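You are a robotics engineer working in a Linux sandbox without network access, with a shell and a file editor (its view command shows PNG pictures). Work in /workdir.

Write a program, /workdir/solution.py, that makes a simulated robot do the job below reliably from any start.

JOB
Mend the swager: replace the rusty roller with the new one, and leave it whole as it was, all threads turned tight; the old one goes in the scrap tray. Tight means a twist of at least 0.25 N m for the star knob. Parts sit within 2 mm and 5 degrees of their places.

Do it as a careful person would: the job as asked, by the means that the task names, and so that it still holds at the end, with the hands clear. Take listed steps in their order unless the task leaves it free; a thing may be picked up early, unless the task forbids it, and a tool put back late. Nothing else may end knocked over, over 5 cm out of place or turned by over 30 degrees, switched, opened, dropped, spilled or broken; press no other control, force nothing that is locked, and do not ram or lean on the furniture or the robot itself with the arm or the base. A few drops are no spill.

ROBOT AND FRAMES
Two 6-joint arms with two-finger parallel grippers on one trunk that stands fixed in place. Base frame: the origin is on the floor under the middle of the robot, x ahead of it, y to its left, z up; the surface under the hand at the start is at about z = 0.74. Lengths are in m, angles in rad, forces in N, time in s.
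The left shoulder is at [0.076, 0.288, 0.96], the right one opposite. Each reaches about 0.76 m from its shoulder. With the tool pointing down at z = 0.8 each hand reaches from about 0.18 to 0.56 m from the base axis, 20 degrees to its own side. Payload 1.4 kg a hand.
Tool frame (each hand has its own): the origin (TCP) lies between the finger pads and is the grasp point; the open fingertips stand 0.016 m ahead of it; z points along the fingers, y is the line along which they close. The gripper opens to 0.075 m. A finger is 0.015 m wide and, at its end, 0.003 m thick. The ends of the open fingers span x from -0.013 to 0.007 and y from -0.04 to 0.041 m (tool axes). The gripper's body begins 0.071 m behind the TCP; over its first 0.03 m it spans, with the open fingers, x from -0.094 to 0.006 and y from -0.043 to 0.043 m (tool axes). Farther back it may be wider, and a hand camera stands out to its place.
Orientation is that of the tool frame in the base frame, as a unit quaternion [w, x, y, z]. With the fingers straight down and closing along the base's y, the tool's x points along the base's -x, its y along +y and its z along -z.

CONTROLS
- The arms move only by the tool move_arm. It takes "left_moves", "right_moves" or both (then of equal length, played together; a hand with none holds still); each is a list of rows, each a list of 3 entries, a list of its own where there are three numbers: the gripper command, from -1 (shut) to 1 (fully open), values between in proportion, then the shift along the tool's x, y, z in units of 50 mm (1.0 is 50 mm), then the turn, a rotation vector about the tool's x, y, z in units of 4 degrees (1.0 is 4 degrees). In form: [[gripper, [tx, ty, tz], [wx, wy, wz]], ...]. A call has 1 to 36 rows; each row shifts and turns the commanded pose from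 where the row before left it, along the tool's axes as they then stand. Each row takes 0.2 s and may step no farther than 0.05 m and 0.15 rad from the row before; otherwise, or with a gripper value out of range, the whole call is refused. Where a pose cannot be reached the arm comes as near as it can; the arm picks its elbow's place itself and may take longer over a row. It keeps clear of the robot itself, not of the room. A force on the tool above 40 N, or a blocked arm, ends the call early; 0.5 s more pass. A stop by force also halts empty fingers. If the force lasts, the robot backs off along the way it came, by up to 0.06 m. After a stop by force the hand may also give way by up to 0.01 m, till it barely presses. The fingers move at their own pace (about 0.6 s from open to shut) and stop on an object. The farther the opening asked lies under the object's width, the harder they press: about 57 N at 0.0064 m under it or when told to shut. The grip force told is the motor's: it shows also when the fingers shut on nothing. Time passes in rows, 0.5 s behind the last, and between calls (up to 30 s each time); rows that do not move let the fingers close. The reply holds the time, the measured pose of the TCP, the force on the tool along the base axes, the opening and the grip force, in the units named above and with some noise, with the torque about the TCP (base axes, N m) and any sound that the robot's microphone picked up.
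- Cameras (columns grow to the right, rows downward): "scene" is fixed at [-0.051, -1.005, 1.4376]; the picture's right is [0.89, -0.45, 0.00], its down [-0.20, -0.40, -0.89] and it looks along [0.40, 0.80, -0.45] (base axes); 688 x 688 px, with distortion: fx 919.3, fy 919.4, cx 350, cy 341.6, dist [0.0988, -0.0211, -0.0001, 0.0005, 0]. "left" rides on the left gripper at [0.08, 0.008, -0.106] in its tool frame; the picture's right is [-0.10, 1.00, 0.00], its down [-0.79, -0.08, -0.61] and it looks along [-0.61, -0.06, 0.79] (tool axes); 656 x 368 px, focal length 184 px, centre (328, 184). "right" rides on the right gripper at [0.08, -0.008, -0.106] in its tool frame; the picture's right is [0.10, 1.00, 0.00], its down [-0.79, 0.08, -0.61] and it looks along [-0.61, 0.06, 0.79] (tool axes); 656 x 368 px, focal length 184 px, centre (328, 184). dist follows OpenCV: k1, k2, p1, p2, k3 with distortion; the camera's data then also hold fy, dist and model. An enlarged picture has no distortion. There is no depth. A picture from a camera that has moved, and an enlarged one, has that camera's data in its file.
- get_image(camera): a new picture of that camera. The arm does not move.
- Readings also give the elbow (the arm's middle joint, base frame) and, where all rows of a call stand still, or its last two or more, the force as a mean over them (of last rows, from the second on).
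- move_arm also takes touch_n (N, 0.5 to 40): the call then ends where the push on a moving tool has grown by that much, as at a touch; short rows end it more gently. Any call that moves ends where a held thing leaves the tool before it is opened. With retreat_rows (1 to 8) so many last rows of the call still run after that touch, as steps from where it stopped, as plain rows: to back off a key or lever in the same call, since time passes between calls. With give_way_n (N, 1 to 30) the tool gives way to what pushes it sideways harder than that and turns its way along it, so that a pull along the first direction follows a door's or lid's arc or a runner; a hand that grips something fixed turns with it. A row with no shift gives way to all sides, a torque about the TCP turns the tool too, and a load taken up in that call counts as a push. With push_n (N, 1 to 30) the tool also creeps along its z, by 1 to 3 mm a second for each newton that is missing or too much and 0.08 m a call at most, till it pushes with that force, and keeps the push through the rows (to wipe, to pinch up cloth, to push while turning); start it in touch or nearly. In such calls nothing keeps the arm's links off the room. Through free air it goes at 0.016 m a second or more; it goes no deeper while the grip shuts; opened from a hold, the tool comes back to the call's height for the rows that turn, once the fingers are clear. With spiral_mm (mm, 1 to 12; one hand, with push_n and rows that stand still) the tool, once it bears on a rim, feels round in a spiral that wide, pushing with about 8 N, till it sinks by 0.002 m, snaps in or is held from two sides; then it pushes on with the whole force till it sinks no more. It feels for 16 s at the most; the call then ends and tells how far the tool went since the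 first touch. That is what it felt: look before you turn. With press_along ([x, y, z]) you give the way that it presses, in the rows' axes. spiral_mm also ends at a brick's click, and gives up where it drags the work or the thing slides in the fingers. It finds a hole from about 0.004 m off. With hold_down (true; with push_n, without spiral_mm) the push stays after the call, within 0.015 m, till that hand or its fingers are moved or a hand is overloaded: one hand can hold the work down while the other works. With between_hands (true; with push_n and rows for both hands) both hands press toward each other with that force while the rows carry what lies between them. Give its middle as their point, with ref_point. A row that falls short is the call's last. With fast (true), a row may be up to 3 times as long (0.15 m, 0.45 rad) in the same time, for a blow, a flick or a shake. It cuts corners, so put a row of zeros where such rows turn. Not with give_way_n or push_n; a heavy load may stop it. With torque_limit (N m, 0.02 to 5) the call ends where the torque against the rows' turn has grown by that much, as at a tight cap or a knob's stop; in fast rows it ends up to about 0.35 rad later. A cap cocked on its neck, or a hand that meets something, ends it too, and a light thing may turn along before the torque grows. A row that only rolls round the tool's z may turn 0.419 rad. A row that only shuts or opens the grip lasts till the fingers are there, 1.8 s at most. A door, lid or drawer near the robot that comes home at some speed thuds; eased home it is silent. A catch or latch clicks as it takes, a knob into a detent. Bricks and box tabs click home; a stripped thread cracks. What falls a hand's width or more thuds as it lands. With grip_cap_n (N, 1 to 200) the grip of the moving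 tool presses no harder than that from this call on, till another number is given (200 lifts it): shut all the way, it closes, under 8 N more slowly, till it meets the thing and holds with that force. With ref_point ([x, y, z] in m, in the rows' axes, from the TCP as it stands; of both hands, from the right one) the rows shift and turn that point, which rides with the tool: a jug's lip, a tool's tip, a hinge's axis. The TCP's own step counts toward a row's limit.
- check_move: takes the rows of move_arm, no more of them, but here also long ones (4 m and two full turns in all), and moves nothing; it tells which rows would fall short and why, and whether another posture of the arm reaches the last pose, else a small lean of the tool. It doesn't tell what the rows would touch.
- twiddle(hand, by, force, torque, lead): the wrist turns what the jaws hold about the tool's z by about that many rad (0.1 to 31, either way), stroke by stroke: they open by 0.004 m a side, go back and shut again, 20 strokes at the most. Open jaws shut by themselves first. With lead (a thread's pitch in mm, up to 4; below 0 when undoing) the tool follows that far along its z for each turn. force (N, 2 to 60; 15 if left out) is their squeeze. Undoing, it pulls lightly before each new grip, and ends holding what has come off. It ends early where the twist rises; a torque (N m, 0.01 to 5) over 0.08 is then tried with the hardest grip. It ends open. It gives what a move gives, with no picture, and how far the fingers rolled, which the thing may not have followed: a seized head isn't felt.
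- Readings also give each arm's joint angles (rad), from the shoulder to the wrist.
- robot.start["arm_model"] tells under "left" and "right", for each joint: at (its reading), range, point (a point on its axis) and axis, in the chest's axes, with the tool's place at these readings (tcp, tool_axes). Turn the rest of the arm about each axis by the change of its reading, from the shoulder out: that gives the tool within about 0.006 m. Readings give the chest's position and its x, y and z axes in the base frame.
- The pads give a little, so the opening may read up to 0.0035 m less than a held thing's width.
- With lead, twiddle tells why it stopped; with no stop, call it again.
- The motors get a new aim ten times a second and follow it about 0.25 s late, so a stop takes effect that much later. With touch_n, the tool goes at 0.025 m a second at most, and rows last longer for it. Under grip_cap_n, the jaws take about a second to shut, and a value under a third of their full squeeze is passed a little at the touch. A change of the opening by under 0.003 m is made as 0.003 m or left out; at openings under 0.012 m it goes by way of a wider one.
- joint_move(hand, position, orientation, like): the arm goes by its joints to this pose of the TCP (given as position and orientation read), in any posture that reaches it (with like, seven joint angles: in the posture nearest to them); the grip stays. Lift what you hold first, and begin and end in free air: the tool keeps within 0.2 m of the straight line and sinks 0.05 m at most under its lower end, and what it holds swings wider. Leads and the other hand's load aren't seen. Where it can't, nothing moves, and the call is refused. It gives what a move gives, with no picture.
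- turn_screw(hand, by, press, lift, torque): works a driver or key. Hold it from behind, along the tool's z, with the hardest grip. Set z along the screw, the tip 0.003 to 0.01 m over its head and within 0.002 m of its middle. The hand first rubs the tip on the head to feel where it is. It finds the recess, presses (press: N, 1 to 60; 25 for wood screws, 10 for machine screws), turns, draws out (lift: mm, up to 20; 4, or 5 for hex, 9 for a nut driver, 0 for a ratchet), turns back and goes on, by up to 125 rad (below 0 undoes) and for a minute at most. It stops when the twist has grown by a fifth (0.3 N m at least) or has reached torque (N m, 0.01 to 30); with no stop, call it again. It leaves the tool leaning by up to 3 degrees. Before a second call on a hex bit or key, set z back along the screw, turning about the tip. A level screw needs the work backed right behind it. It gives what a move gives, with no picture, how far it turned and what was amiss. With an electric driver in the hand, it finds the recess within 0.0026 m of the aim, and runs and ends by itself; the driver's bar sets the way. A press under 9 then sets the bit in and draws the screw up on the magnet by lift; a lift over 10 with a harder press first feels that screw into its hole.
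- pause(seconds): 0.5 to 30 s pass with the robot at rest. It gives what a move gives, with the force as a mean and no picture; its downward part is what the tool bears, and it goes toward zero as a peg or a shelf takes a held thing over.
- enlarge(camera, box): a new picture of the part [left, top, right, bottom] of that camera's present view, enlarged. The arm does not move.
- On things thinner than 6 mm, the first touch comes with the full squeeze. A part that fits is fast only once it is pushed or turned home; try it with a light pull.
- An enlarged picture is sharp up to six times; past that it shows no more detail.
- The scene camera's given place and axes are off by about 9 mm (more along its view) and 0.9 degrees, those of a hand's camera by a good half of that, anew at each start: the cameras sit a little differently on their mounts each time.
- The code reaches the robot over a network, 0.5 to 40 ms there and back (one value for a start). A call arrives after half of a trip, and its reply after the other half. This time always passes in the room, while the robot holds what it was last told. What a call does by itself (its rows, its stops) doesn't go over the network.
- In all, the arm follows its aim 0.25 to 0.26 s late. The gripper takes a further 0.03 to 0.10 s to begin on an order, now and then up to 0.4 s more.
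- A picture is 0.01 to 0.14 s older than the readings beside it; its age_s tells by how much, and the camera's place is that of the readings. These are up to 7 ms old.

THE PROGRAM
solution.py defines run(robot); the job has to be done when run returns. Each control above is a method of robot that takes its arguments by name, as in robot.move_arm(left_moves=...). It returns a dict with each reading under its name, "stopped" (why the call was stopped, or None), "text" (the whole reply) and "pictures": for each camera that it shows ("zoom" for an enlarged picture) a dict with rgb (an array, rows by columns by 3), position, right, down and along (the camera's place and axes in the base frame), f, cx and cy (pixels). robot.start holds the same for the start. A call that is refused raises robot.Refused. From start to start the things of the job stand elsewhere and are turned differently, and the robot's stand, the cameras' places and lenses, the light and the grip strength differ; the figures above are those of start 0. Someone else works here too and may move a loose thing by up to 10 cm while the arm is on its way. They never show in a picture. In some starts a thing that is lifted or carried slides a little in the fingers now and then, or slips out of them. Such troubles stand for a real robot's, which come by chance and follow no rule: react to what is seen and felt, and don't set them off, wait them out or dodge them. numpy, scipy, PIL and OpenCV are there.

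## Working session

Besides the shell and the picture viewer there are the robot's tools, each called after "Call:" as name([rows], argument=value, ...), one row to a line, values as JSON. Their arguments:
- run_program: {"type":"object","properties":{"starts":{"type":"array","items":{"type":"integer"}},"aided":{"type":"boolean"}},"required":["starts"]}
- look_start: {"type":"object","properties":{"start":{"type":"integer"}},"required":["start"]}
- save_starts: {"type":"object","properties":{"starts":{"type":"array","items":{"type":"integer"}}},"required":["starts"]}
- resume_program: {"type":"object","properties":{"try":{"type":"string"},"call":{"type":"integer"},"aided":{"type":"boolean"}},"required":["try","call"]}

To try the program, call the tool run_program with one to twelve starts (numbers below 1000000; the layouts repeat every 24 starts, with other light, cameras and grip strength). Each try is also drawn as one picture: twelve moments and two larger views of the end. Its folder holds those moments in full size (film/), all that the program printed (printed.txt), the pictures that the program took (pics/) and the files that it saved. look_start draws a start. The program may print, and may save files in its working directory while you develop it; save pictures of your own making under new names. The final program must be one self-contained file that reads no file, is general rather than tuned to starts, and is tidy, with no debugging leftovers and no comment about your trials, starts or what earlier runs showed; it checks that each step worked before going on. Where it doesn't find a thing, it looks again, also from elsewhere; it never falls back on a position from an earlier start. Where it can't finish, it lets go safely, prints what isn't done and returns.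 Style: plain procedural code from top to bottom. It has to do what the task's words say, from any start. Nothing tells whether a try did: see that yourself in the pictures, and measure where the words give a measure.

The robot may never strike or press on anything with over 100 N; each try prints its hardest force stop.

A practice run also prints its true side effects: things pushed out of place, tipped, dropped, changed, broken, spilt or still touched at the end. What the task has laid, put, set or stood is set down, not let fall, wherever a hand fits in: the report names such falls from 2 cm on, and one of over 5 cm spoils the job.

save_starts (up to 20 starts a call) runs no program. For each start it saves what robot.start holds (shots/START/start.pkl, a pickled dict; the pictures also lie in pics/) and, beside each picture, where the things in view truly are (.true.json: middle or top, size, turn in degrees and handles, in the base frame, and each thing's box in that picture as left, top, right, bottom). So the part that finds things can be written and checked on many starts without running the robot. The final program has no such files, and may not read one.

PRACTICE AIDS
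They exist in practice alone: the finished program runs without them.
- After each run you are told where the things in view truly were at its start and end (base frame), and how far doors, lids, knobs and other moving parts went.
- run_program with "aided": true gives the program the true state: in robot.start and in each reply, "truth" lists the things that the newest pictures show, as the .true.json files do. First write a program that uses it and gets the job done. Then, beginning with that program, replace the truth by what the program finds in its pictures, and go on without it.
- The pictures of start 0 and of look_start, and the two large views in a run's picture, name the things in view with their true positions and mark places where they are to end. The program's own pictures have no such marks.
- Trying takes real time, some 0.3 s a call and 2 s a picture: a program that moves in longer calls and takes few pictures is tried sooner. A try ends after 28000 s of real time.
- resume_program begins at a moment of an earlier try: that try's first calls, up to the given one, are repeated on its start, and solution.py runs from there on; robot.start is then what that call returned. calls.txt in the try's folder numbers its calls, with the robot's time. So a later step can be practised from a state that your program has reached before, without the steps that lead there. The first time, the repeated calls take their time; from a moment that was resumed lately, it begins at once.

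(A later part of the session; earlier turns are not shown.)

```bash
cd /workdir && cat src/30_arm.py src/35_plan.py
```

```text
# ---------------------------------------------------------------- the arms

# An arm's errors: the pose of the robot's base (6), joint offsets (6), each joint's give under
# the hand's weight (6), and a remainder (6) that holds only near the posture last seen.
ERROR_SPREAD = np.array([0.05, 0.05, 0.004, 0.002, 0.002, 0.05] + [0.035] * 6
                        + [0.001, 0.04, 0.04, 0.1, 0.1, 0.001] + [0.001] * 3 + [0.003] * 3)
JOINT_STIFFNESS = np.array([70, 70, 70, 12, 12, 12])


def camera_pose(picture):
    return pose(picture["position"], squared_up(np.c_[picture["right"], picture["down"], picture["along"]]))


def read_pose(reply, side):
    w, *v = reply[side + "_orientation"]
    axes = turn(np.array(v) / norm(v) * 2 * np.arctan2(norm(v), w))
    return pose(reply[side + "_position"], axes)


def new_arm(robot, side):
    model, chest = robot.start["arm_model"][side], np.array(robot.start["chest position"])
    axes = np.array(model["axis"])[JOINTS]
    picture = robot.start["pictures"][side]
    mount = inverse(read_pose(robot.start, side)) @ camera_pose(picture)
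    arm = {"robot": robot, "side": side, "sign": 1 if side == "left" else -1,
           "zero": np.array(model["at"])[JOINTS], "range": np.array(model["range"])[JOINTS],
           "points": np.array(model["point"])[JOINTS] + chest,
           "axes": axes / norm(axes, axis=1)[:, None],
           "tool": pose(model["tcp"] + chest, squared_up(np.array(model["tool_axes"]).T)),
           "lens": {"f": picture["f"], "centre": np.array([picture["cx"], picture["cy"]]),
                    "size": np.array(picture["rgb"].shape[1::-1])},
           "mount": mount,
           "errors": np.zeros(24), "doubt": np.diag(ERROR_SPREAD ** 2), "seen at": None,
           "opening": FULL_OPENING, "held": None, "grasp": None, "lead": np.zeros(6)}
    arm["errors"][2] = -BENCH_HEIGHT
    take_readings(arm, robot.start)
    arm["aim"] = arm["joints"]
    return arm


def chain(arm, joints):
    """The tool's pose in the robot's frame at these joint angles, and its Jacobian."""
    rotation, shift, points, axes = np.eye(3), np.zeros(3), [], []
    for point, axis, angle in zip(arm["points"], arm["axes"], joints - arm["zero"]):
        points.append(rotation @ point + shift)
        axes.append(rotation @ axis)
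        rotation = rotation @ turn(axis * angle)
        shift = points[-1] - rotation @ point
    tool = pose(shift, rotation) @ arm["tool"]
    return tool, np.hstack([np.cross(axes, tool[:3, 3] - points), axes]).T


def weight_levers(arm, joints):
    tool, jacobian = chain(arm, joints)
    return jacobian[2] + np.cross(jacobian[3:].T, tool[:3, :3] @ [-0.04, 0, -0.1])[:, 2]


def robot_frame(arm):
    return twist(arm["errors"][:6])


def true_chain(arm, joints):
    """The tool's true pose in the swager's frame at these joint readings, and its Jacobian."""
    errors, base = arm["errors"], robot_frame(arm)
    tool, jacobian = chain(arm, joints + errors[6:12] + errors[12:18] * weight_levers(arm, joints))
    return moved(base @ tool, errors[18:]), np.kron(np.eye(2), base[:3, :3]) @ jacobian


def joints_for(arm, target, seed, model=true_chain, steps=20):
    """The joint readings at which the tool has this pose; None if there are none."""
    joints = np.array(seed, float)
    for _ in range(steps):
        tool, jacobian = model(arm, joints)
        miss = gap(tool, target)
        if np.abs(miss).max() < 2e-5:
            return joints
        step = np.linalg.solve(jacobian.T @ jacobian + 1e-6 * np.eye(6), jacobian.T @ miss)
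        joints = np.clip(joints + step / max(1, np.abs(step).max() / 0.4), *arm["range"].T)
    return None


def take_readings(arm, reply):
    side = arm["side"]
    joints = np.array(reply[side + "_joint angles"])[JOINTS]
    finer = joints_for(arm, read_pose(reply, side), joints, chain)
    arm["joints"] = joints if finer is None else finer
    arm["width"] = reply[side + "_width"]
    arm["force"] = np.array(reply[side + "_ft_force"])
    arm["torque"] = np.array(reply[side + "_ft_torque"])


def tool_pose(arm):
    return true_chain(arm, arm["joints"])[0]


def held_pose(arm):
    return tool_pose(arm) @ arm["grasp"]


def learn_errors(arm, tool, weight):
    """Kalman update of the arm's errors from a measured tool pose with this information matrix."""
    joints = arm["joints"]
    if arm["seen at"] is not None:
        kept = np.exp(-0.2 - norm(joints - arm["seen at"]) / 0.6)
        fade = np.r_[np.ones(18), np.full(6, kept)]
        arm["errors"] = arm["errors"] * fade
        arm["doubt"] = arm["doubt"] * np.outer(fade, fade) + np.diag((1 - fade ** 2) * ERROR_SPREAD ** 2)
    before, firmness = arm["errors"].copy(), inverse(arm["doubt"])
    for _ in range(4):
        expected, jacobian = true_chain(arm, joints)
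        by_base = np.eye(6)
        by_base[:3, 3:] = np.cross(np.eye(3), expected[:3, 3] - arm["errors"][:3]).T
        slope = np.hstack([by_base, jacobian, jacobian * weight_levers(arm, joints), np.eye(6)])
        total = firmness + slope.T @ weight @ slope
        pull = slope.T @ weight @ gap(expected, tool) + firmness @ (before - arm["errors"])
        arm["errors"] = arm["errors"] + np.linalg.solve(total, pull)
    arm["doubt"], arm["seen at"] = inverse(total), joints


def hand_pose(tip, yaw, tilt):
    """The tool's pose with the fingertips at tip, leaning forward by tilt along the heading yaw."""
    axes = turn([0, 0, yaw]) @ turn([0, -tilt, 0]) @ np.diag([-1.0, 1.0, -1.0])
    return pose(tip - axes @ FINGERTIP, axes)


def hand_angles(tool):
    """The fingertips' place, the yaw and the tilt of a tool pose."""
    return apply(tool, FINGERTIP), heading(tool[:3, 1]) - np.pi / 2, np.arctan2(-tool[2, 0], -tool[2, 2])


def bearing(arm, place):
    """The heading from the arm's shoulder to a place."""
    return heading(place - apply(robot_frame(arm), arm["points"][0]))


def still(arm, count=1):
    return [[2 * arm["opening"] / FULL_OPENING - 1, [0, 0, 0], [0, 0, 0]]] * count


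def send(arm, rows, **options):
    """Plays rows; returns why they were stopped, if they were."""
    for first in range(0, len(rows), 36):
        reply = arm["robot"].move_arm(**{arm["side"] + "_moves": rows[first:first + 36]}, **options)
        take_readings(arm, reply)
        if reply["stopped"]:
            arm["aim"], arm["lead"] = arm["joints"], np.zeros(6)
        name = arm["held"]
        if name and (arm["width"] < 0.7 * PARTS[name]["width"] or "left the tool" in (reply["stopped"] or "")):
            things[name], arm["held"] = held_pose(arm), None
            raise Astray(name, "slipped out of the fingers")
        if reply["stopped"]:
            return reply["stopped"]
    return None


def follow(arm, path, **options):
    """Leads the aim through true poses. In contact the tool stays behind its aim and presses.

    The soft joints sag under a held part, so their command leads the aim by that much.
    """
    rows, joints, lead = [], arm["aim"], arm["lead"]
    weight = PARTS[arm["held"]]["weight"] if arm["held"] else 0
    for target in path:
        following = joints_for(arm, target, joints)
        if following is None:
            if target is path[-1]:
                raise Trouble("a pose is out of reach")
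            continue
        start = joints + lead
        joints, lead = following, weight * chain(arm, following)[1][2] / JOINT_STIFFNESS
        whole = gap(chain(arm, start)[0], chain(arm, joints + lead)[0])
        count = int(max(norm(whole[:3]) / 0.045, norm(whole[3:]) / 0.145)) + 1
        tools = [chain(arm, between)[0] for between in np.linspace(start, joints + lead, count + 1)]
        for before, after in zip(tools, tools[1:]):
            step = gap(np.eye(4), inverse(before) @ after)
            rows.append([still(arm)[0][0], (step[:3] / 0.05).tolist(), (step[3:] / np.radians(4)).tolist()])
    arm["aim"], arm["lead"] = joints, lead
    return send(arm, rows + still(arm), **options)


def aimed_pose(arm):
    return true_chain(arm, arm["aim"])[0]


def line(start, end, stride):
    """Evenly spaced poses that take the fingertips along a straight line."""
    tip = pose(FINGERTIP)
    change = gap(start @ tip, end @ tip)
    count = int(max(norm(change[:3]) / stride, norm(change[3:]) / 0.11)) + 1
    return [moved(start @ tip, change * (k + 1) / count) @ inverse(tip) for k in range(count)]


def go(arm, target, stride=0.02, **options):
    return follow(arm, line(aimed_pose(arm), target, stride), **options)


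def rise(arm, height):
    go(arm, raised(tool_pose(arm), height), 0.01)


def sink(arm, depth):
    """Lowers the aim by a depth; returns how far the tool follows."""
    before = tool_pose(arm)[2, 3]
    go(arm, raised(aimed_pose(arm), -depth), 0.005)
    return before - tool_pose(arm)[2, 3]


def settle(arm, target, tolerance, tries=4):
    """Corrects the soft joints' lag until the tool stands at the target; tells if it came close.

    If it did, the tool is in free air, and what the command now has beyond the aim is kept.
    """
    for gain in [1.0, 1.0] + [0.7] * (tries - 2) + [0.0]:
        miss = gap(tool_pose(arm) @ pose(FINGERTIP), target @ pose(FINGERTIP))
        distance = norm(miss * [1, 1, 0.6, 0.05, 0.05, 0.05])
        if distance < tolerance or not gain:
            break
        go(arm, moved(aimed_pose(arm), gain * gap(tool_pose(arm), target)))
    if distance < 0.004:
        arm["aim"] = arm["joints"]
    return distance < 0.004


def set_fingers(arm, opening):
    arm["opening"] = float(np.clip(opening, 0, FULL_OPENING))
    send(arm, still(arm, 1))


# ---------------------------------------------------------------- planning

CELL = 0.0025
MAP_ORIGIN = np.array([-0.7, -0.9])
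MAP_SIZE = np.array([480, 720])
STAND = np.array(box((-0.3, 0.172), (-0.44, 0.44), [0.86]))
TILT_LIMITS = (-0.68, 0.8)
DETOUR_COST = 2.0
STROKE = 2 * np.pi / 3


def corners_of(name, place):
    return apply(place, np.vstack([piece["corners"] for piece in SHAPES[name]]))


def fill(shape, step):
    """Points all over and throughout a shape."""
    points = []
    for piece in shape:
        low, high = piece["corners"].min(0), piece["corners"].max(0)
        grid = np.array(box(*[np.linspace(a, b, int((b - a) / step) + 2) for a, b in zip(low, high)]))
        inside = (grid @ piece["planes"][:, :3].T + piece["planes"][:, 3] < 1e-6).all(1)
        points += [grid[inside], piece["corners"]]
    return np.vstack(points)


FILLED = {name: fill(shape, 0.007) for name, shape in SHAPES.items()}
HAND_BODY = fill([solid(box((12, -98), (-60, 60), (-67, -100)), "black"),
                  solid(box((0, 80), (-16, 16), (-110, -140)), "black"),
                  solid(box((72, 116), (-30, 30), (-100, -145)), "black")], 0.01)


def hand_points(opening):
    apart = np.array([0, opening / 2, 0])
    return np.vstack([FILLED["finger+"] + apart, FILLED["finger-"] - apart, HAND_BODY])


def cells(points):
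    return np.clip(((points[:, :2] - MAP_ORIGIN) / CELL).astype(np.int32), 0, MAP_SIZE - 1)


def height_map(margin, without=None):
    """The height of whatever stands at each spot of the bench or within the margin of it."""
    blocks = [apply(place, piece["corners"]) for name, place in things.items() if name != without
              for piece in SHAPES[name]]
    blocks.append(apply(robot_frame(arms["left"]), STAND))
    heights = np.zeros(MAP_SIZE[::-1], np.float32)
    for corners in sorted(blocks, key=lambda corners: corners[:, 2].max()):
        cv2.fillConvexPoly(heights, cv2.convexHull(cells(corners)), float(corners[:, 2].max()))
    width = 2 * int(margin / CELL) + 1
    return cv2.dilate(heights, cv2.getStructuringElement(cv2.MORPH_ELLIPSE, (width, width)))


def headroom(heights, points):
    """How far the lowest of these points stays above what lies under it."""
    columns, rows = cells(points).T
    return (points[:, 2] - heights[rows, columns]).min()


def strain(arm, tool):
    """How awkward a pose is for the arm: a nearly stretched elbow trembles. Infinite if out of reach."""
    target = inverse(robot_frame(arm)) @ tool
    swing = heading(target[:3, 3] - arm["points"][0])
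    roll = wrapped(hand_angles(target)[1] - swing)
    seed = [-arm["sign"] * swing, 0.5, 1.4, 0.9, np.pi / 2, arm["sign"] * roll]
    joints = joints_for(arm, target, seed, chain, 8) if abs(roll) < 1.85 else None
    if joints is None or joints[2] < 0.6 or np.abs(joints - arm["range"].T).min() < 0.1:
        return np.inf
    return 4 * max(0, 1.2 - joints[2]) ** 2 + max(0, joints[2] - 2.2) ** 2 + 0.12 * roll ** 2


def grasp_at(name, tilt):
    """A part's pose in the tool's frame when it is held with this tilt of the hand."""
    return inverse(hand_pose(PARTS[name]["grip"] + [0, 0, 0.004 * abs(np.sin(tilt))], 0, tilt))


def opening_for(name):
    return PARTS[name]["width"] + 0.016


def headings(name, place):
    """The headings from which a part at this place looks the same."""
    period = PARTS[name]["period"] or np.pi / 12
    return wrapped(heading(place[:, 0]) + np.arange(0, 2 * np.pi - 0.01, period))


def on_post(place):
    x, y, z = place[:3, 3]
    return z > 0.03 and abs(y) < 0.1 and np.hypot(x, wrapped(y, POST_SPACING)) < 0.005


def clear_height(name, place):
    """How far a part has to rise from a place to come free."""
    return max(PARTS[name]["top"] - place[2, 3], 0) + 0.01 if on_post(place) else 0.02


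def best_pose(arm, name, grasp, place, maps):
    """The cost and the tool pose of the easiest way to hold a part at a place with this grasp."""
    points, best = hand_points(opening_for(name)), (np.inf, None)
    threaded = name == "knob" and name in mounted
    for yaw in headings(name, place):
        tool = yawed(place[:3, 3], yaw) @ inverse(grasp)
        if abs(wrapped(yaw - bearing(arm, place[:3, 3]))) > (0.6 if threaded else 1.8):
            continue
        if (tool @ arm["mount"])[2, 3] < 0.028:
            break
        hand = np.maximum(apply(tool, points), [-1, -1, 0])
        touching = [headroom(heights, hand) < -0.001 for heights in maps]
        if not touching[0]:
            cost = 0.5 * touching[1] + 0.25 * touching[2] + strain(arm, raised(tool, clear_height(name, place)))
            if cost < best[0] and strain(arm, tool) < np.inf:
                best = cost, tool
    if threaded:
        ends = [yawed([0, 0, 0.125], bearing(arm, np.zeros(3)) + way * STROKE / 2) for way in (1, -1)]
        return best[0] + sum(strain(arm, end @ inverse(grasp)) for end in ends), best[1]
    return best


def maps_for(name):
    return [height_map(margin, name) for margin in (0.003, 0.008, 0.016)]


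def righting(form, grasp):
    """The cost and the hand's tilt for setting a fallen part down so that it comes upright.

    An upturned one is brought onto its side first. Where the hand cannot lean far enough the
    other way, it keeps its tilt, and the part is only laid in a better place.
    """
    upward = np.c_[grasp[:3, 2], (grasp @ FALLEN[form]["attitude"])[:3, 2]]
    lying, upright = np.arctan2(-upward[0], -upward[2])
    if part_of(form) != "knob":
        upright = wrapped(upright, np.pi)
    tilt = np.clip(upright, *TILT_LIMITS)
    shortfall = min(abs(upright - lying), np.pi / 2) - abs(tilt - lying)
    return (2 * shortfall, tilt) if shortfall < 0.3 else (DETOUR_COST, lying)


def tilts_for(name):
    """The tilts of the hand with which a part may be taken, each with its cost."""
    if name in FALLEN:
        return sorted((0.3 * tilt ** 2, tilt) for tilt in np.linspace(*TILT_LIMITS, 16))
    return sorted((3 * (tilt - 0.35) ** 2, tilt) for tilt in np.arange(0.2, 0.95, 0.1))


def plan(name, source, goal=None):
    """The cost, arm and tool pose of the easiest way to take a part so that it can go to a goal."""
    maps, best = maps_for(name), (np.inf, None, None)
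    for leaning, tilt in tilts_for(name):
        for side in arms:
            grasp, cost = grasp_at(name, tilt), leaning + 0.3 * (side == "right")
            if cost < best[0]:
                taking, tool = best_pose(arms[side], name, grasp, source, maps)
                cost += taking
            if cost < best[0] and name in FALLEN:
                cost += righting(name, inverse(tool) @ source)[0]
            if cost < best[0] and goal is not None:
                cost += best_pose(arms[side], name, grasp, goal, maps)[0]
            if cost < best[0]:
                best = cost, arms[side], tool
    return best


def parking_places(arm, name, goal):
    """Free places on the bench in front of the leaflet.

    The rollers only change hands and go near their goal; other parts leave that room free.
    A fallen part may rock or roll when it is let go, so it keeps away from the bench's edges.
    """
    free = cv2.distanceTransform((height_map(0, name) == 0).astype(np.uint8), cv2.DIST_L2, 5) * CELL
    offsets = (1.3, -1.3) if name in FALLEN else (0, -0.5, 0.5, -1, 1, -1.5, 1.5) if name == "bar" else (0,)
    rated = []
    for spot in np.array(box(np.arange(-0.2, 0.021, 0.02), np.arange(-0.48, 0.481, 0.02), [0])):
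        sideways = abs(spot[1] - robot_frame(arm)[1, 3])
        rating = norm(spot - goal[:3, 3]) if "roller" in name else -sideways
        if name in FALLEN:
            rating = norm(spot - [-0.08, 0.24 * arm["sign"], 0])
        for offset in offsets:
            place = yawed(spot, bearing(arm, spot) + offset)
            points = apply(place, FILLED[name][::3])
            columns, rows = cells(points).T
            room = free[rows, columns].min()
            if room > 0.026 and -0.225 < points[:, 0].min() and points[:, 0].max() < 0.06 and (
                    np.abs(points[:, 1]).max() < 0.5 and sideways < 0.47):
                rated.append((rating + 3 * max(0, 0.04 - room) + 0.02 * abs(offset), len(rated), place))
    return [place for _, _, place in sorted(rated)]


def footing(arm):
    """Where the bench is to be, in the tool's frame, when the held part is set down."""
    name = arm["held"]
    if name not in FALLEN:
        return arm["grasp"]
    hand = hand_pose(np.zeros(3), 0, righting(name, arm["grasp"])[1])
    return inverse(raised(hand, -corners_of(name, hand @ arm["grasp"])[:, 2].min()))


def serves(name, place, goal):
    """Whether a part that is left at this place can be taken further from there."""
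    if name in FALLEN:
        return place[2, 2] < 0.95 or plan(name, place)[0] < DETOUR_COST
    return plan(name, place, goal)[0] < np.inf


def parking_pose(arm, goal):
    """A tool pose that stands the held part on the bench where it can be fetched for its goal."""
    name, grasp = arm["held"], footing(arm)
    maps, places = maps_for(name), parking_places(arm, name, goal)
    for limit in (0.25, 1.5):
        for place in places:
            cost, tool = best_pose(arm, name, grasp, place, maps)
            if cost < limit and serves(name, tool @ arm["grasp"], goal):
                return tool
    raise Trouble("there is no room on the bench for the " + name)


def travel(arm, target):
    """Takes the hand to a pose in free air, arching over whatever stands in the way."""
    arm["aim"] = arm["joints"]
    start = aimed_pose(arm)
    ends = np.array([np.r_[tip, wrapped(yaw), tilt] for tip, yaw, tilt in map(hand_angles, (start, target))])
    count = int(max(norm(ends[1, :3] - ends[0, :3]) / 0.03, np.abs(ends[1, 3:] - ends[0, 3:]).max() / 0.12)) + 2
    path = [hand_pose(stage[:3], *stage[3:]) for stage in np.linspace(*ends, count)]
    points = hand_points(arm["width"])
    if arm["held"]:
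        points = np.vstack([points, apply(arm["grasp"], FILLED[arm["held"]])])
    heights = np.maximum(height_map(0.015), 0.03)
    lifts = np.array([max(0.012 - headroom(heights, apply(tool, points)), 0) for tool in path])
    lifts = np.minimum(np.maximum.accumulate(lifts), np.maximum.accumulate(lifts[::-1])[::-1])
    lifts = np.maximum(lifts, np.maximum(np.r_[lifts[1:], 0], np.r_[0, lifts[:-1]]))
    path = [raised(tool, lift) for tool, lift in zip(path, lifts)]
    if follow(arm, line(start, path[0], 0.02) + path[1:] + line(path[-1], target, 0.015)):
        raise Trouble("the %s hand met something on its way" % arm["side"])
```

```bash
cd /workdir && cat src/40_vision.py src/50_survey.py
```

```text
# ---------------------------------------------------------------- seeing

def project(view, points):
    return points[..., :2] / points[..., 2:] * view["f"] + view["centre"]


def rays(view, pixels):
    return np.c_[(pixels - view["centre"]) / view["f"], np.ones(len(pixels))]


def solids_in(view):
    return [(name, piece, place) for name, place in view["poses"].items() for piece in SHAPES[name]]


def cast(solids, directions):
    """For each ray from the camera: the depth and the index (or -1) of the first solid it meets."""
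    depth, first = np.full(len(directions), np.inf), np.full(len(directions), -1)
    lengths = (directions ** 2).sum(1)
    for index, (_, piece, place) in enumerate(solids):
        middle = apply(place, piece["middle"])
        near = np.nonzero(middle @ middle - (directions @ middle) ** 2 / lengths < piece["radius"] ** 2)[0]
        normals = piece["planes"][:, :3] @ place[:3, :3].T
        slant = directions[near] @ normals.T + 1e-12
        crossing = (normals @ place[:3, 3] - piece["planes"][:, 3]) / slant
        enter = np.where(slant < 0, crossing, -np.inf).max(1)
        hit = (enter < np.where(slant > 0, crossing, np.inf).min(1)) & (enter > 0) & (enter < depth[near])
        depth[near[hit]], first[near[hit]] = enter[hit], index
    return depth, first


def sketch(view, step):
    """A coarse drawing of the expected view: its pixels, and the name and colour seen at each."""
    height, width = view["rgb"].shape[:2]
    pixels = np.dstack(np.meshgrid(np.arange(step // 2, width, step), np.arange(step // 2, height, step)))
    solids = solids_in(view)
    first = cast(solids, rays(view, pixels.reshape(-1, 2)))[1].reshape(pixels.shape[:2])
    return (pixels, np.array([name for name, _, _ in solids] + [""])[first],
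            np.array([piece["colour"] for _, piece, _ in solids] + [0])[first])


def on_level(view, pixels, height):
    """Where the rays through these pixels meet a level plane."""
    directions = rays(view, pixels) @ view["eye"][:3, :3].T
    reach = (height - view["eye"][2, 3]) / np.minimum(directions[:, 2], -1e-3)
    return view["eye"][:3, 3] + directions * reach[:, None]


def likeness(features, colour):
    """How well pixels fit a colour, from 0 to 1."""
    inside = np.minimum(features - RANGES[colour, :, 0], RANGES[colour, :, 1] - features)
    return np.clip(inside / 0.1 + 0.5, 0, 1).min(-1)


def balance(view):
    """Expresses the picture's colours relative to the bare bench in it."""
    smooth = cv2.GaussianBlur(view["rgb"].astype(np.float32), (0, 0), 0.8)
    pixels, names, _ = sketch(view, 8)
    samples = smooth[pixels[..., 1], pixels[..., 0]].reshape(-1, 3)
    grey = (np.ptp(samples, axis=1) < 0.25 * samples.max(1)) & (samples.max(1) > 30)
    near = norm(on_level(view, pixels.reshape(-1, 2), 0) - view["eye"][:3, 3], axis=1) < 0.45
    bench = grey & near & (names.ravel() == "")
    usable = next((samples[chosen] for chosen in (bench, grey) if chosen.sum() > 40), samples[:, [1, 1, 1]])
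    view["smooth"] = smooth / np.maximum(np.median(usable, axis=0), 1)
    red, green, blue = cv2.split(view["smooth"] + np.float32(0.04))
    view["features"] = np.dstack([np.log(red / green), np.log(green / blue),
                                  np.maximum(red, np.maximum(green, blue))])


def expect(view, arm):
    """Fills in where the camera should see each thing."""
    tool = inverse(arm["mount"])
    view["eye"] = tool_pose(arm) @ arm["mount"]
    view["poses"] = {name: inverse(view["eye"]) @ place for name, place in things.items()}
    view["poses"].update({"finger+": tool @ pose([0, arm["width"] / 2, 0]), "palm": tool,
                          "finger-": tool @ pose([0, -arm["width"] / 2, 0])})
    if arm["held"]:
        view["poses"][arm["held"]] = tool @ arm["grasp"]


def photograph(arm, points=None, margin=12):
    """A picture from the hand's camera, enlarged to take in the given points."""
    size = arm["lens"]["size"]
    if points is None:
        picture = arm["robot"].get_image(camera=arm["side"])["pictures"][arm["side"]]
    else:
        ahead = apply(inverse(tool_pose(arm) @ arm["mount"]), points)
        ahead[:, 2] = np.maximum(ahead[:, 2], 0.02)
        pixels = project(arm["lens"], ahead)
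        low, high = np.clip(pixels.min(0) - margin, 0, size), np.clip(pixels.max(0) + margin, 0, size)
        span = size * np.clip(((high - low) / size).max(), 0.2, 0.99)
        corner = np.clip((low + high - span) / 2, 0, size - span)
        frame = [int(value) for value in np.r_[corner, corner + span]]
        picture = arm["robot"].enlarge(camera=arm["side"], box=frame)["pictures"]["zoom"]
    view = {"rgb": picture["rgb"], "f": picture["f"], "centre": np.array([picture["cx"], picture["cy"]]) - 0.5}
    expect(view, arm)
    balance(view)
    return view


def outline(view, names):
    """Points along the visible outlines of these things, with outward normals and colours."""
    solids, size, found = solids_in(view), np.array(view["rgb"].shape[1::-1]), [np.zeros((0, 6))]
    for index, (name, piece, place) in enumerate(solids):
        if name not in names or HUES[piece["colour"]] == "steel":
            continue
        facing = piece["sides"] @ inverse(place)[:, 3] > 0
        ends = apply(place, piece["corners"])[piece["edges"][facing[:, 0] != facing[:, 1]]]
        ends = ends[(ends[:, :, 2] > 0.02).all(1)]
        lengths = norm(project(view, ends[:, 1]) - project(view, ends[:, 0]), axis=1)
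        along = np.arange(2, lengths.sum(), 4.0)
        edge = np.searchsorted(np.cumsum(lengths), along)
        share = ((np.cumsum(lengths)[edge] - along) / lengths[edge])[:, None]
        first, second = ends[edge, 0], ends[edge, 1]
        share = share * second[:, 2:] / (share * second[:, 2:] + (1 - share) * first[:, 2:])
        across = np.cross(first, second)
        across *= -np.sign(across @ apply(place, piece["middle"]))[:, None]
        normals = across[:, :2] / norm(across[:, :2], axis=1)[:, None]
        found.append(np.c_[share * first + (1 - share) * second, normals, np.full(len(edge), index)])
    found = np.vstack(found)
    pixels = project(view, found[:, :3])
    found = found[((pixels > 4) & (pixels < size - 5)).all(1)]
    pixels, normals, index = project(view, found[:, :3]), found[:, 3:5], found[:, 5].astype(int)
    colours = np.array([piece["colour"] for _, piece, _ in solids] + [0])
    inner = cast(solids, rays(view, pixels - 0.4 * normals))[1]
    depth, outer = cast(solids, rays(view, pixels + 2.0 * normals))
    seen = (inner == index) & (depth > found[:, 2] - 0.004) & (colours[inner] != colours[outer])
    return {"points": found[seen, :3], "pixels": pixels[seen], "normals": normals[seen],
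            "names": np.array([name for name, _, _ in solids])[index[seen]],
            "inner": colours[inner[seen]], "outer": colours[outer[seen]]}


def find_edges(view, marks, reach):
    """For each outline point: the offset along its normal to the likeliest edge, and a rating.

    A glossy thing turns grey toward its outline, so its colour also counts a little way in.
    """
    steps = np.arange(-reach - 9, reach + 4)
    spots = (marks["pixels"][:, None] + steps[:, None] * marks["normals"][:, None]).astype(np.float32)
    profile = cv2.remap(view["smooth"], spots, None, cv2.INTER_CUBIC, borderMode=cv2.BORDER_REPLICATE)
    features = cv2.remap(view["features"], spots, None, cv2.INTER_NEAREST, borderMode=cv2.BORDER_REPLICATE)
    inner, outer = (likeness(features, marks[side][:, None]) for side in ("inner", "outer"))
    at = np.arange(2 * reach + 1) + 9
    before, here, after = (norm(profile[:, at + k + 1] - profile[:, at + k - 1], axis=2) for k in (-1, 0, 1))
    within = np.maximum(0.5 * (inner[:, at - 3] + inner[:, at - 2]), 0.25 * (inner[:, at - 9] + inner[:, at - 6]))
    beyond = (inner[:, at + 2] + inner[:, at + 3]) / 2
    backdrop = (outer[:, at + 2] + outer[:, at + 3]) / 2
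    change = within - beyond * (1 - 0.7 * backdrop)
    rating = ((here >= before) & (here > after)) * np.clip(change, 0, 1) * (0.5 + 0.5 * backdrop)
    rating = rating * here / (here + 0.12)
    best = (rating * np.exp(-(steps[at] / reach) ** 2)).argmax(1)
    before, here, after, rating = (values[np.arange(len(best)), best] for values in (before, here, after, rating))
    fraction = 0.5 * (before - after) / np.minimum(before - 2 * here + after, -1e-6)
    return steps[at][best] + np.clip(fraction, -0.5, 0.5), rating


def fit(view, groups, reaches=(10, 6, 4, 3, 2)):
    """Moves things in the view until their outlines lie on the picture's edges.

    Each group is (names, spread): its things move together, in the axes of the first of them,
    by about the spread (three shifts and three turns). Returns, for each point of the outlines,
    whether it was found and how it moves with the first group; and the information gained on
    that group's pose.
    """
    names = {name for members, _ in groups for name in members}
    prior = 1 / np.concatenate([spread for _, spread in groups]) ** 2
    total = np.zeros(len(prior))
    for reach in reaches:
        marks = outline(view, names)
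        if len(marks["points"]) < 8:
            return np.zeros(1, bool), np.zeros((1, 6)), np.zeros((6, 6))
        offsets, rating = find_edges(view, marks, reach)
        points, normals = marks["points"], marks["normals"]
        push = view["f"] / points[:, 2:] * np.c_[normals, -(normals * points[:, :2]).sum(1) / points[:, 2]]
        slope = []
        for members, _ in groups:
            frame = view["poses"][members[0]]
            both = np.c_[push @ frame[:3, :3], np.cross(points - frame[:3, 3], push) @ frame[:3, :3]]
            slope.append(both * np.isin(marks["names"], members)[:, None])
        slope, step = np.hstack(slope), np.zeros(len(prior))
        for width in (0.6, 0.4, 0.25, 0.25, 0.25):
            weight = rating / (1 + ((offsets - slope @ step) / (width * reach)) ** 2)
            firmness = slope.T @ (slope * weight[:, None]) + np.diag(prior)
            step = np.linalg.solve(firmness, slope.T @ (weight * offsets) - prior * total)
        total += step
        for (members, _), six in zip(groups, step.reshape(-1, 6)):
            frame = view["poses"][members[0]]
            change = frame @ twist(six) @ inverse(frame)
            view["poses"].update({name: change @ view["poses"][name] for name in members})
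    found = (rating > 0.1) & (np.abs(offsets - slope @ step) < 1.3)
    return found, slope[:, :6], inverse(inverse(firmness)[:6, :6]) - np.diag(prior[:6])


def slide_onto(view, names, span):
    """Shifts these things across the view, by up to span pixels, to where their colours are."""
    step = 6
    pixels, seen, colours = sketch(view, step)
    features, border, match = view["features"][pixels[..., 1], pixels[..., 0]], span // step + 1, 0
    for colour in np.unique(colours[np.isin(seen, names)]):
        if HUES[colour] not in ("steel", "white"):
            wanted = np.isin(seen, names) & (colours == colour)
            hue = HUES.index("black") if HUES[colour] == "dark" else colour
            picture = (likeness(features, hue) - 0.3) * (wanted | (colours != colour))
            picture = np.pad(picture, border).astype(np.float32)
            match = match + cv2.matchTemplate(picture, wanted.astype(np.float32), cv2.TM_CCORR)
    if np.ndim(match):
        shift = (np.array(np.unravel_index(match.argmax(), match.shape))[::-1] - border) * step
        depth = np.mean([apply(view["poses"][name], SHAPES[name][0]["middle"])[2] for name in names])
        change = pose(np.r_[shift * depth / view["f"], 0])
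        view["poses"].update({name: change @ view["poses"][name] for name in names})


def spread(across, up, tip, spin):
    """A spread for fit, from millimetres and degrees."""
    return np.r_[np.array([across, across, up]) / 1000, np.radians([tip, tip, spin])] + 1e-6


def patches(view, colour, smallest, unexplained=None):
    """The pixels of each patch of a colour, the largest first."""
    mask = likeness(view["features"], HUES.index(colour)) > 0.5
    if unexplained is not None:
        mask &= unexplained
    mask = cv2.morphologyEx(mask.astype(np.uint8), cv2.MORPH_OPEN, np.ones((2, 2), np.uint8))
    _, labels, stats, _ = cv2.connectedComponentsWithStats(cv2.dilate(mask, np.ones((5, 5), np.uint8)))
    found = [np.argwhere((labels == k) & (mask > 0))[:, ::-1]
             for k in 1 + np.argsort(-stats[1:, cv2.CC_STAT_AREA])[:8]]
    return [pixels for pixels in found if len(pixels) >= smallest]


def long_axis(points):
    return heading(np.linalg.eigh(np.cov(points[:, :2].T))[1][:, 1])


# ---------------------------------------------------------------- getting the bearings

# Hand poses (x, y, z, yaw, tilt) that overlook the bench; the first is where an idle hand waits.
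LOOKOUTS = [(0.27, 0.40, 1.0, 0.0, 0.1), (0.30, 0.14, 1.0, -0.35, 0.3), (0.44, 0.30, 1.0, -0.6, 0.3),
            (0.44, 0.08, 0.99, -0.3, 0.5)]
COLOUR_OF = {name: HUES[shape[0]["colour"]] for name, shape in SHAPES.items()}
TELLTALE = {**COLOUR_OF, "knob": "deep red", "tray": "deep red", "spacer": "black", "disc": "bright white",
            "collar": "orange", "new roller": "yellow"}
TELLTALE.update({form: TELLTALE[part_of(form)] for form in FALLEN})
TRIAL_TURNS = {"knob": (0, 0.35, -0.35), "tray": (0, 0.3, -0.3, 0.6, -0.6, 1, -1, 1.57),
               **{form: sorted(np.arange(-7, 9) * np.pi / 8, key=abs) for form in FALLEN}}


def assembly(side):
    """Where the swager's parts sit when the rusty roller is on this side (+1 or -1)."""
    y = side * POST_SPACING
    return {"black roller": pose([0, -y, 0.040]), "far collar": pose([0, -y, 0.064]),
            "rusty roller": pose([0, y, 0.040]), "collar": pose([0, y, 0.064]),
            "disc": pose([0, 0, 0.040]), "spacer": pose([0, 0, 0.083]),
            "bar": yawed([0, 0, 0.0978], np.pi / 2), "knob": pose([0, 0, 0.1078])}


def robot_pose(arm, x, y, z, yaw, tilt):
    """A hand pose given in the robot's frame, mirrored for the right arm."""
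    return robot_frame(arm) @ hand_pose(np.array([x, arm["sign"] * y, z]), arm["sign"] * yaw, tilt)


def fit_fingers(view, width):
    """The tool's pose as the camera sees it, and the share of the fingers' outline that agrees."""
    tips = [((name,), np.array([1e-6, 2e-4, 1e-6, 1e-6, 1e-6, 1e-6])) for name in GRIPPER[:2]]
    expected, best = dict(view["poses"]), (0.0, None)
    for shift in box((0, -0.008, 0.008), (0, -0.008, 0.008), (0, -0.008, 0.008)):
        view["poses"].update({name: pose(shift) @ expected[name] for name in GRIPPER})
        slide_onto(view, GRIPPER[:2], 30)
        view["poses"]["palm"] = view["poses"]["finger+"] @ pose([0, -width / 2, 0])
        found = fit(view, [(GRIPPER[::-1], spread(8, 8, 0.25, 0.25))] + tips, (28, 24, 16, 10, 6, 4, 3, 2))[0]
        if found.mean() > best[0]:
            best = found.mean(), view["poses"]["palm"]
        if best[0] > 0.85:
            break
    return best


def calibrate_camera(arm):
    """Finds the camera's place on the hand from its view of the fingers."""
    for x, y in ((0.27, 0.30), (0.28, 0.38), (0.27, 0.22)):
        go(arm, robot_pose(arm, x, y, 0.92, 0.1, -0.1), 0.04)
        view = photograph(arm, apply(tool_pose(arm), [[0, -0.06, -0.02], [0, 0.06, -0.02], [0, 0, 0.03]]), 20)
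        share, tool = fit_fingers(view, arm["width"])
        if share > 0.68:
            arm["mount"] = inverse(tool)
            return
    raise Trouble("the %s camera does not see its fingers" % arm["side"])


def sight_swager(arm, view, rough=False):
    """Measures the hand's true pose against the swager and corrects the arm's errors."""
    fixed = ["base"] + sorted(mounted - {"knob"})
    groups = [(fixed, spread(30, 30, 6, 6) if rough else spread(4, 4, 1.5, 1.5))]
    groups += [([name], spread(0.4, 0.15, 0.1, 0.3)) for name in fixed[1:]]
    if rough:
        slide_onto(view, ["base"] + list(mounted), 60)
    found, _, firmness = fit(view, groups, (20, 14, 10, 6, 4, 3, 2) if rough else (10, 6, 4, 3, 2))
    if found.mean() < 0.55 or len(found) < 40:
        expect(view, arm)
        return not rough and sight_swager(arm, view, True)
    tool = inverse(view["poses"]["base"]) @ inverse(arm["mount"])
    lever = -np.eye(6)
    lever[:3, 3:] = np.cross(np.eye(3), tool[:3, 3]).T
    blur = np.diag(spread(0.15, 0.15, 0.05, 0.05) ** 2)
    weight = 0.3 * lever.T @ firmness @ lever
    learn_errors(arm, tool, np.linalg.solve(np.eye(6) + weight @ blur, weight))
    expect(view, arm)
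    return True


def sight(arm):
    if not sight_swager(arm, photograph(arm, swager_corners())):
        raise Trouble("the swager is not to be made out")


def swager_corners():
    return np.array(mirrored([(56, 40, 10), (30, 112, 10), (16, 96, 110), (20, 20, 135)])) / 1000


def find_swager(arm):
    """Finds the swager by its blue base and yellow bar, and ties the arm to the swager's frame."""
    for y, yaw in ((0.14, -0.35), (0.05, -0.6), (0.25, 0.0)):
        go(arm, robot_pose(arm, 0.29, y, 1.0, yaw, 0.3), 0.04)
        known = dict(things)
        things.clear()
        view = photograph(arm)
        things.update(known)
        blue = [on_level(view, pixels, 0.025).mean(0) for pixels in patches(view, "blue", 150)]
        for pixels in patches(view, "yellow", 150):
            bar = on_level(view, pixels, 0.105)
            yaw = wrapped(long_axis(bar) - np.pi / 2, np.pi)
            along = bar[:, :2] @ [-np.sin(yaw), np.cos(yaw)]
            middle = np.median(bar, axis=0) + np.array([-np.sin(yaw), np.cos(yaw), 0]) * (
                np.percentile(along, [1, 99]).mean() - np.median(along))
            if np.ptp(along) < 0.13 or not any(norm((middle - b)[:2]) < 0.09 for b in blue):
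                continue
            before = arm["errors"].copy()
            arm["errors"][:6] = gap(np.eye(4), inverse(yawed(middle * [1, 1, 0], yaw)) @ twist(before[:6]))
            close = photograph(arm, swager_corners(), 25)
            if sight_swager(arm, close, True):
                return close
            arm["errors"] = before
    raise Trouble("the swager was not found")


def coverage(view, name, colour):
    """The share of a thing's painted pixels that have a colour, and their number.

    Where the thing should show bare steel, the colour counts against it.
    """
    pixels, names, colours = sketch(view, 4)
    chosen, painted = pixels[names == name], colours[names == name] != HUES.index("steel")
    fitting = likeness(view["features"][chosen[:, 1], chosen[:, 0]], HUES.index(colour))
    return max(fitting @ np.where(painted, 1, -1), 0) / max(painted.sum(), 1), painted.sum()


def rest(arm):
    home = robot_pose(arm, *LOOKOUTS[0])
    if norm(gap(aimed_pose(arm), home)) > 0.05:
        travel(arm, home)


def give_room(arm):
    rest(arms["right" if arm["side"] == "left" else "left"])


def measure(view, name, leeway, starts):
    """Fits one thing to the view from several starts and keeps the best; rates it from 0 to 1.

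    The rating is the share of the outline that was found. For things with straight sides, it is
    cut where the missing part is what would pin them in one direction, as the bar's ends do.
    """
    best = (0.0, view["poses"][name])
    for start in starts:
        view["poses"][name] = start
        found, slope, _ = fit(view, [([name], leeway)], (28, 20, 14, 10, 6, 4, 3, 2))
        rating = found.mean() * (len(found) >= 35)
        if rating and name in ("bar", "tray"):
            across = slope[:, :2]
            pinned = inverse(across.T @ across + 1e-3 * np.eye(2)) @ across[found].T @ across[found]
            rating = min(rating, 1.6 * np.linalg.eigvals(pinned).real.min())
        if rating > best[0] + 0.03:
            best = rating, view["poses"][name]
        if best[0] > 0.8:
            break
    view["poses"][name] = best[1]
    return best[0]


def variants(view, name, expected, doubt):
    """Poses to start a fit from: as expected, turned, and slid on the level to where its colour is."""
    eye, middle = view["eye"], SHAPES[name][0]["middle"]
    for yaw in TRIAL_TURNS.get(name, (0,)):
        place = expected @ yawed([0, 0, 0], yaw)
        yield inverse(eye) @ place
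        view["poses"][name] = inverse(eye) @ place
        slide_onto(view, [name], int((0.02 + doubt) * view["f"] / max(view["poses"][name][2, 3], 0.05)))
        centre = apply(place, middle)
        shift = on_level(view, project(view, apply(view["poses"][name], [middle])), centre[2])[0] - centre
        yield inverse(eye) @ pose(shift) @ place


def recognise(view, name, doubt):
    """A rating and the place of a thing near where the view expects it; the rating is 0 if it isn't there."""
    expected = view["eye"] @ view["poses"][name]
    if expected[2, 3] < 0.025:
        expected = at_height(expected, 0.002)
    leeway = spread(1000 * doubt, 1.5 + 200 * doubt, 0.5 + 40 * doubt, 15 * (name in TRIAL_TURNS or name == "bar"))
    rating = measure(view, name, leeway, variants(view, name, expected, doubt))
    rating *= 0.6 + 0.4 * coverage(view, name, COLOUR_OF[name])[0]
    seen = view["eye"] @ view["poses"][name]
    least = 0.72 if COLOUR_OF[name] == "dark" else 0.53  # a shadow can pass for a dark thing
    if rating < least or abs(seen[2, 3] - expected[2, 3]) > 0.01 + 0.4 * doubt:
        rating = 0.0
    return rating, yawed(seen[:3, 3], heading(seen[:, 0]))


def look_at(arm, name, guess, doubt=0.01):
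    """Looks closely at where a thing should be; if it is there, notes its place and rates the fit."""
    before, things[name] = things.get(name), guess
    rating, seen = recognise(photograph(arm, corners_of(name, guess), 12 + 1200 * doubt), name, doubt)
    things[name] = seen if rating else before
    if things[name] is None:
        del things[name]
    return rating


def identify(arm, name, guess):
    """Looks whether a lost thing stands or lies near a guess; notes the form that fits best."""
    found = []
    for form in [name] + [form for form in FALLEN if part_of(form) == name]:
        rating = look_at(arm, form, guess, 0.025)
        if rating:
            place = things.pop(form)
            found.append((rating / (1 + (place[2, 3] / 0.025) ** 2), form, place))
    if found:
        _, form, place = max(found, key=lambda entry: entry[0])
        things[form] = place
    return bool(found)


def guesses(view, name):
    """Places on the bench where patches of a thing's colour lie that nothing else accounts for."""
    if "drawn" not in view:
        view["drawn"] = sketch(view, 2)[1]
    alike = [other for other in view["poses"] if other != name and (
        TELLTALE[other] == TELLTALE[name] or other in mounted or other in GRIPPER)]
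    known = cv2.resize(np.isin(view["drawn"], alike).astype(np.uint8), view["rgb"].shape[1::-1])
    size = np.ptp(corners_of(name, np.eye(4)), axis=0)
    found = []
    for pixels in patches(view, TELLTALE[name], 20, cv2.dilate(known, np.ones((7, 7), np.uint8)) == 0):
        points = on_level(view, pixels, size[2] / 2)
        (x, y), sides, angle = cv2.minAreaRect(points[:, :2].astype(np.float32))
        yaw = np.radians(angle + 90 * (sides[1] > sides[0]))
        if -0.26 < x < 0.3 and abs(y) < 0.65 and 0.4 * size[0] < max(sides) < 1.5 * size[0] + 3 * size[2]:
            found.append((abs(np.log(max(sides) / size[0])), len(found), yawed([x, y, 0], yaw)))
    return [place for _, _, place in sorted(found)[:3]]


def scrapped():
    """Whether the rusty roller lies inside the tray."""
    known = {**lost, **things}
    if "rusty roller" not in known:
        return False
    return (np.abs((inverse(known["tray"]) @ known["rusty roller"])[:3, 3]) < (0.065, 0.05, 0.03)).all()


def review(arm):
    """Notes the new places of loose things near the hand that have been moved; tells if there are any."""
    view, changed = photograph(arm), False
    for name in ("new roller", *STACK) + (() if scrapped() else ("tray", "rusty roller")):
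        if name in things and things[name][2, 3] < 0.025 and coverage(view, name, TELLTALE[name])[0] < 0.6:
            before = things[name]
            places = [guess for guess in guesses(view, name)
                      if 0.03 < apart(guess, before) < 0.14 and apart(guess, tool_pose(arm)) < 0.22]
            if any(look_at(arm, name, guess, 0.025) for guess in places):
                changed = changed or apart(things[name], before) > 0.02
    return changed


def found_on_post(arm, name):
    """Looks whether a part that was lost near its post has stayed on it or dropped back onto it."""
    if name not in seats or apart(lost[name], seats[name]) > 0.04:
        return False
    if not sight_swager(arm, photograph(arm, swager_corners())):
        return False
    seat = seats[name]
    for height in (seat[2, 3], THREAD_START if name == "knob" else PARTS[name]["edge"]):
        if look_at(arm, name, at_height(seat, height), 0.005):
            highest = THREAD_START if name == "knob" else seat[2, 3]
            if apart(things[name], seat) < 0.004 and things[name][2, 3] < highest + 0.0035:
                mounted.add(name)
                things[name] = things[name] if name == "knob" else seat
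            return True
    return False


def search(name):
    """Looks for a lost thing, from where the hands are and then from one lookout after another."""
    last = lost[name]
    for lookout in [None] + LOOKOUTS:
        for arm in sorted(arms.values(), key=lambda arm: apart(tool_pose(arm), last)):
            if lookout:
                give_room(arm)
                travel(arm, robot_pose(arm, *lookout))
            places = sorted(guesses(photograph(arm), name), key=lambda guess: apart(guess, last))
            if found_on_post(arm, name) or any(identify(arm, name, guess) for guess in places):
                del lost[name]
                return
    raise Trouble("the %s was not found" % name)


def get_bearings():
    """Calibrates both hands, finds the swager and sees on which side its rusty roller is."""
    mounted.update(assembly(1))
    things.update(assembly(1), base=np.eye(4))
    for arm in arms.values():
        tool = tool_pose(arm)
        go(arm, at_height(tool, max(tool[2, 3], 0.19)), 0.04)
        calibrate_camera(arm)
    rust = {1: 0.0, -1: 0.0}
    for arm in (arms["right"], arms["left"]):
        view = find_swager(arm)
        rust[1] += np.prod(coverage(view, "rusty roller", "rust"))
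        rust[-1] += np.prod(coverage(view, "black roller", "rust"))
        go(arm, robot_pose(arm, *LOOKOUTS[0]), 0.04)
    side = max(rust, key=rust.get)
    seats.update(assembly(side))
    things.update(seats)
    seats["new roller"] = seats["rusty roller"]
    lost.update({"tray": pose([0, -side, 0]), "new roller": pose([0, side, 0])})
```

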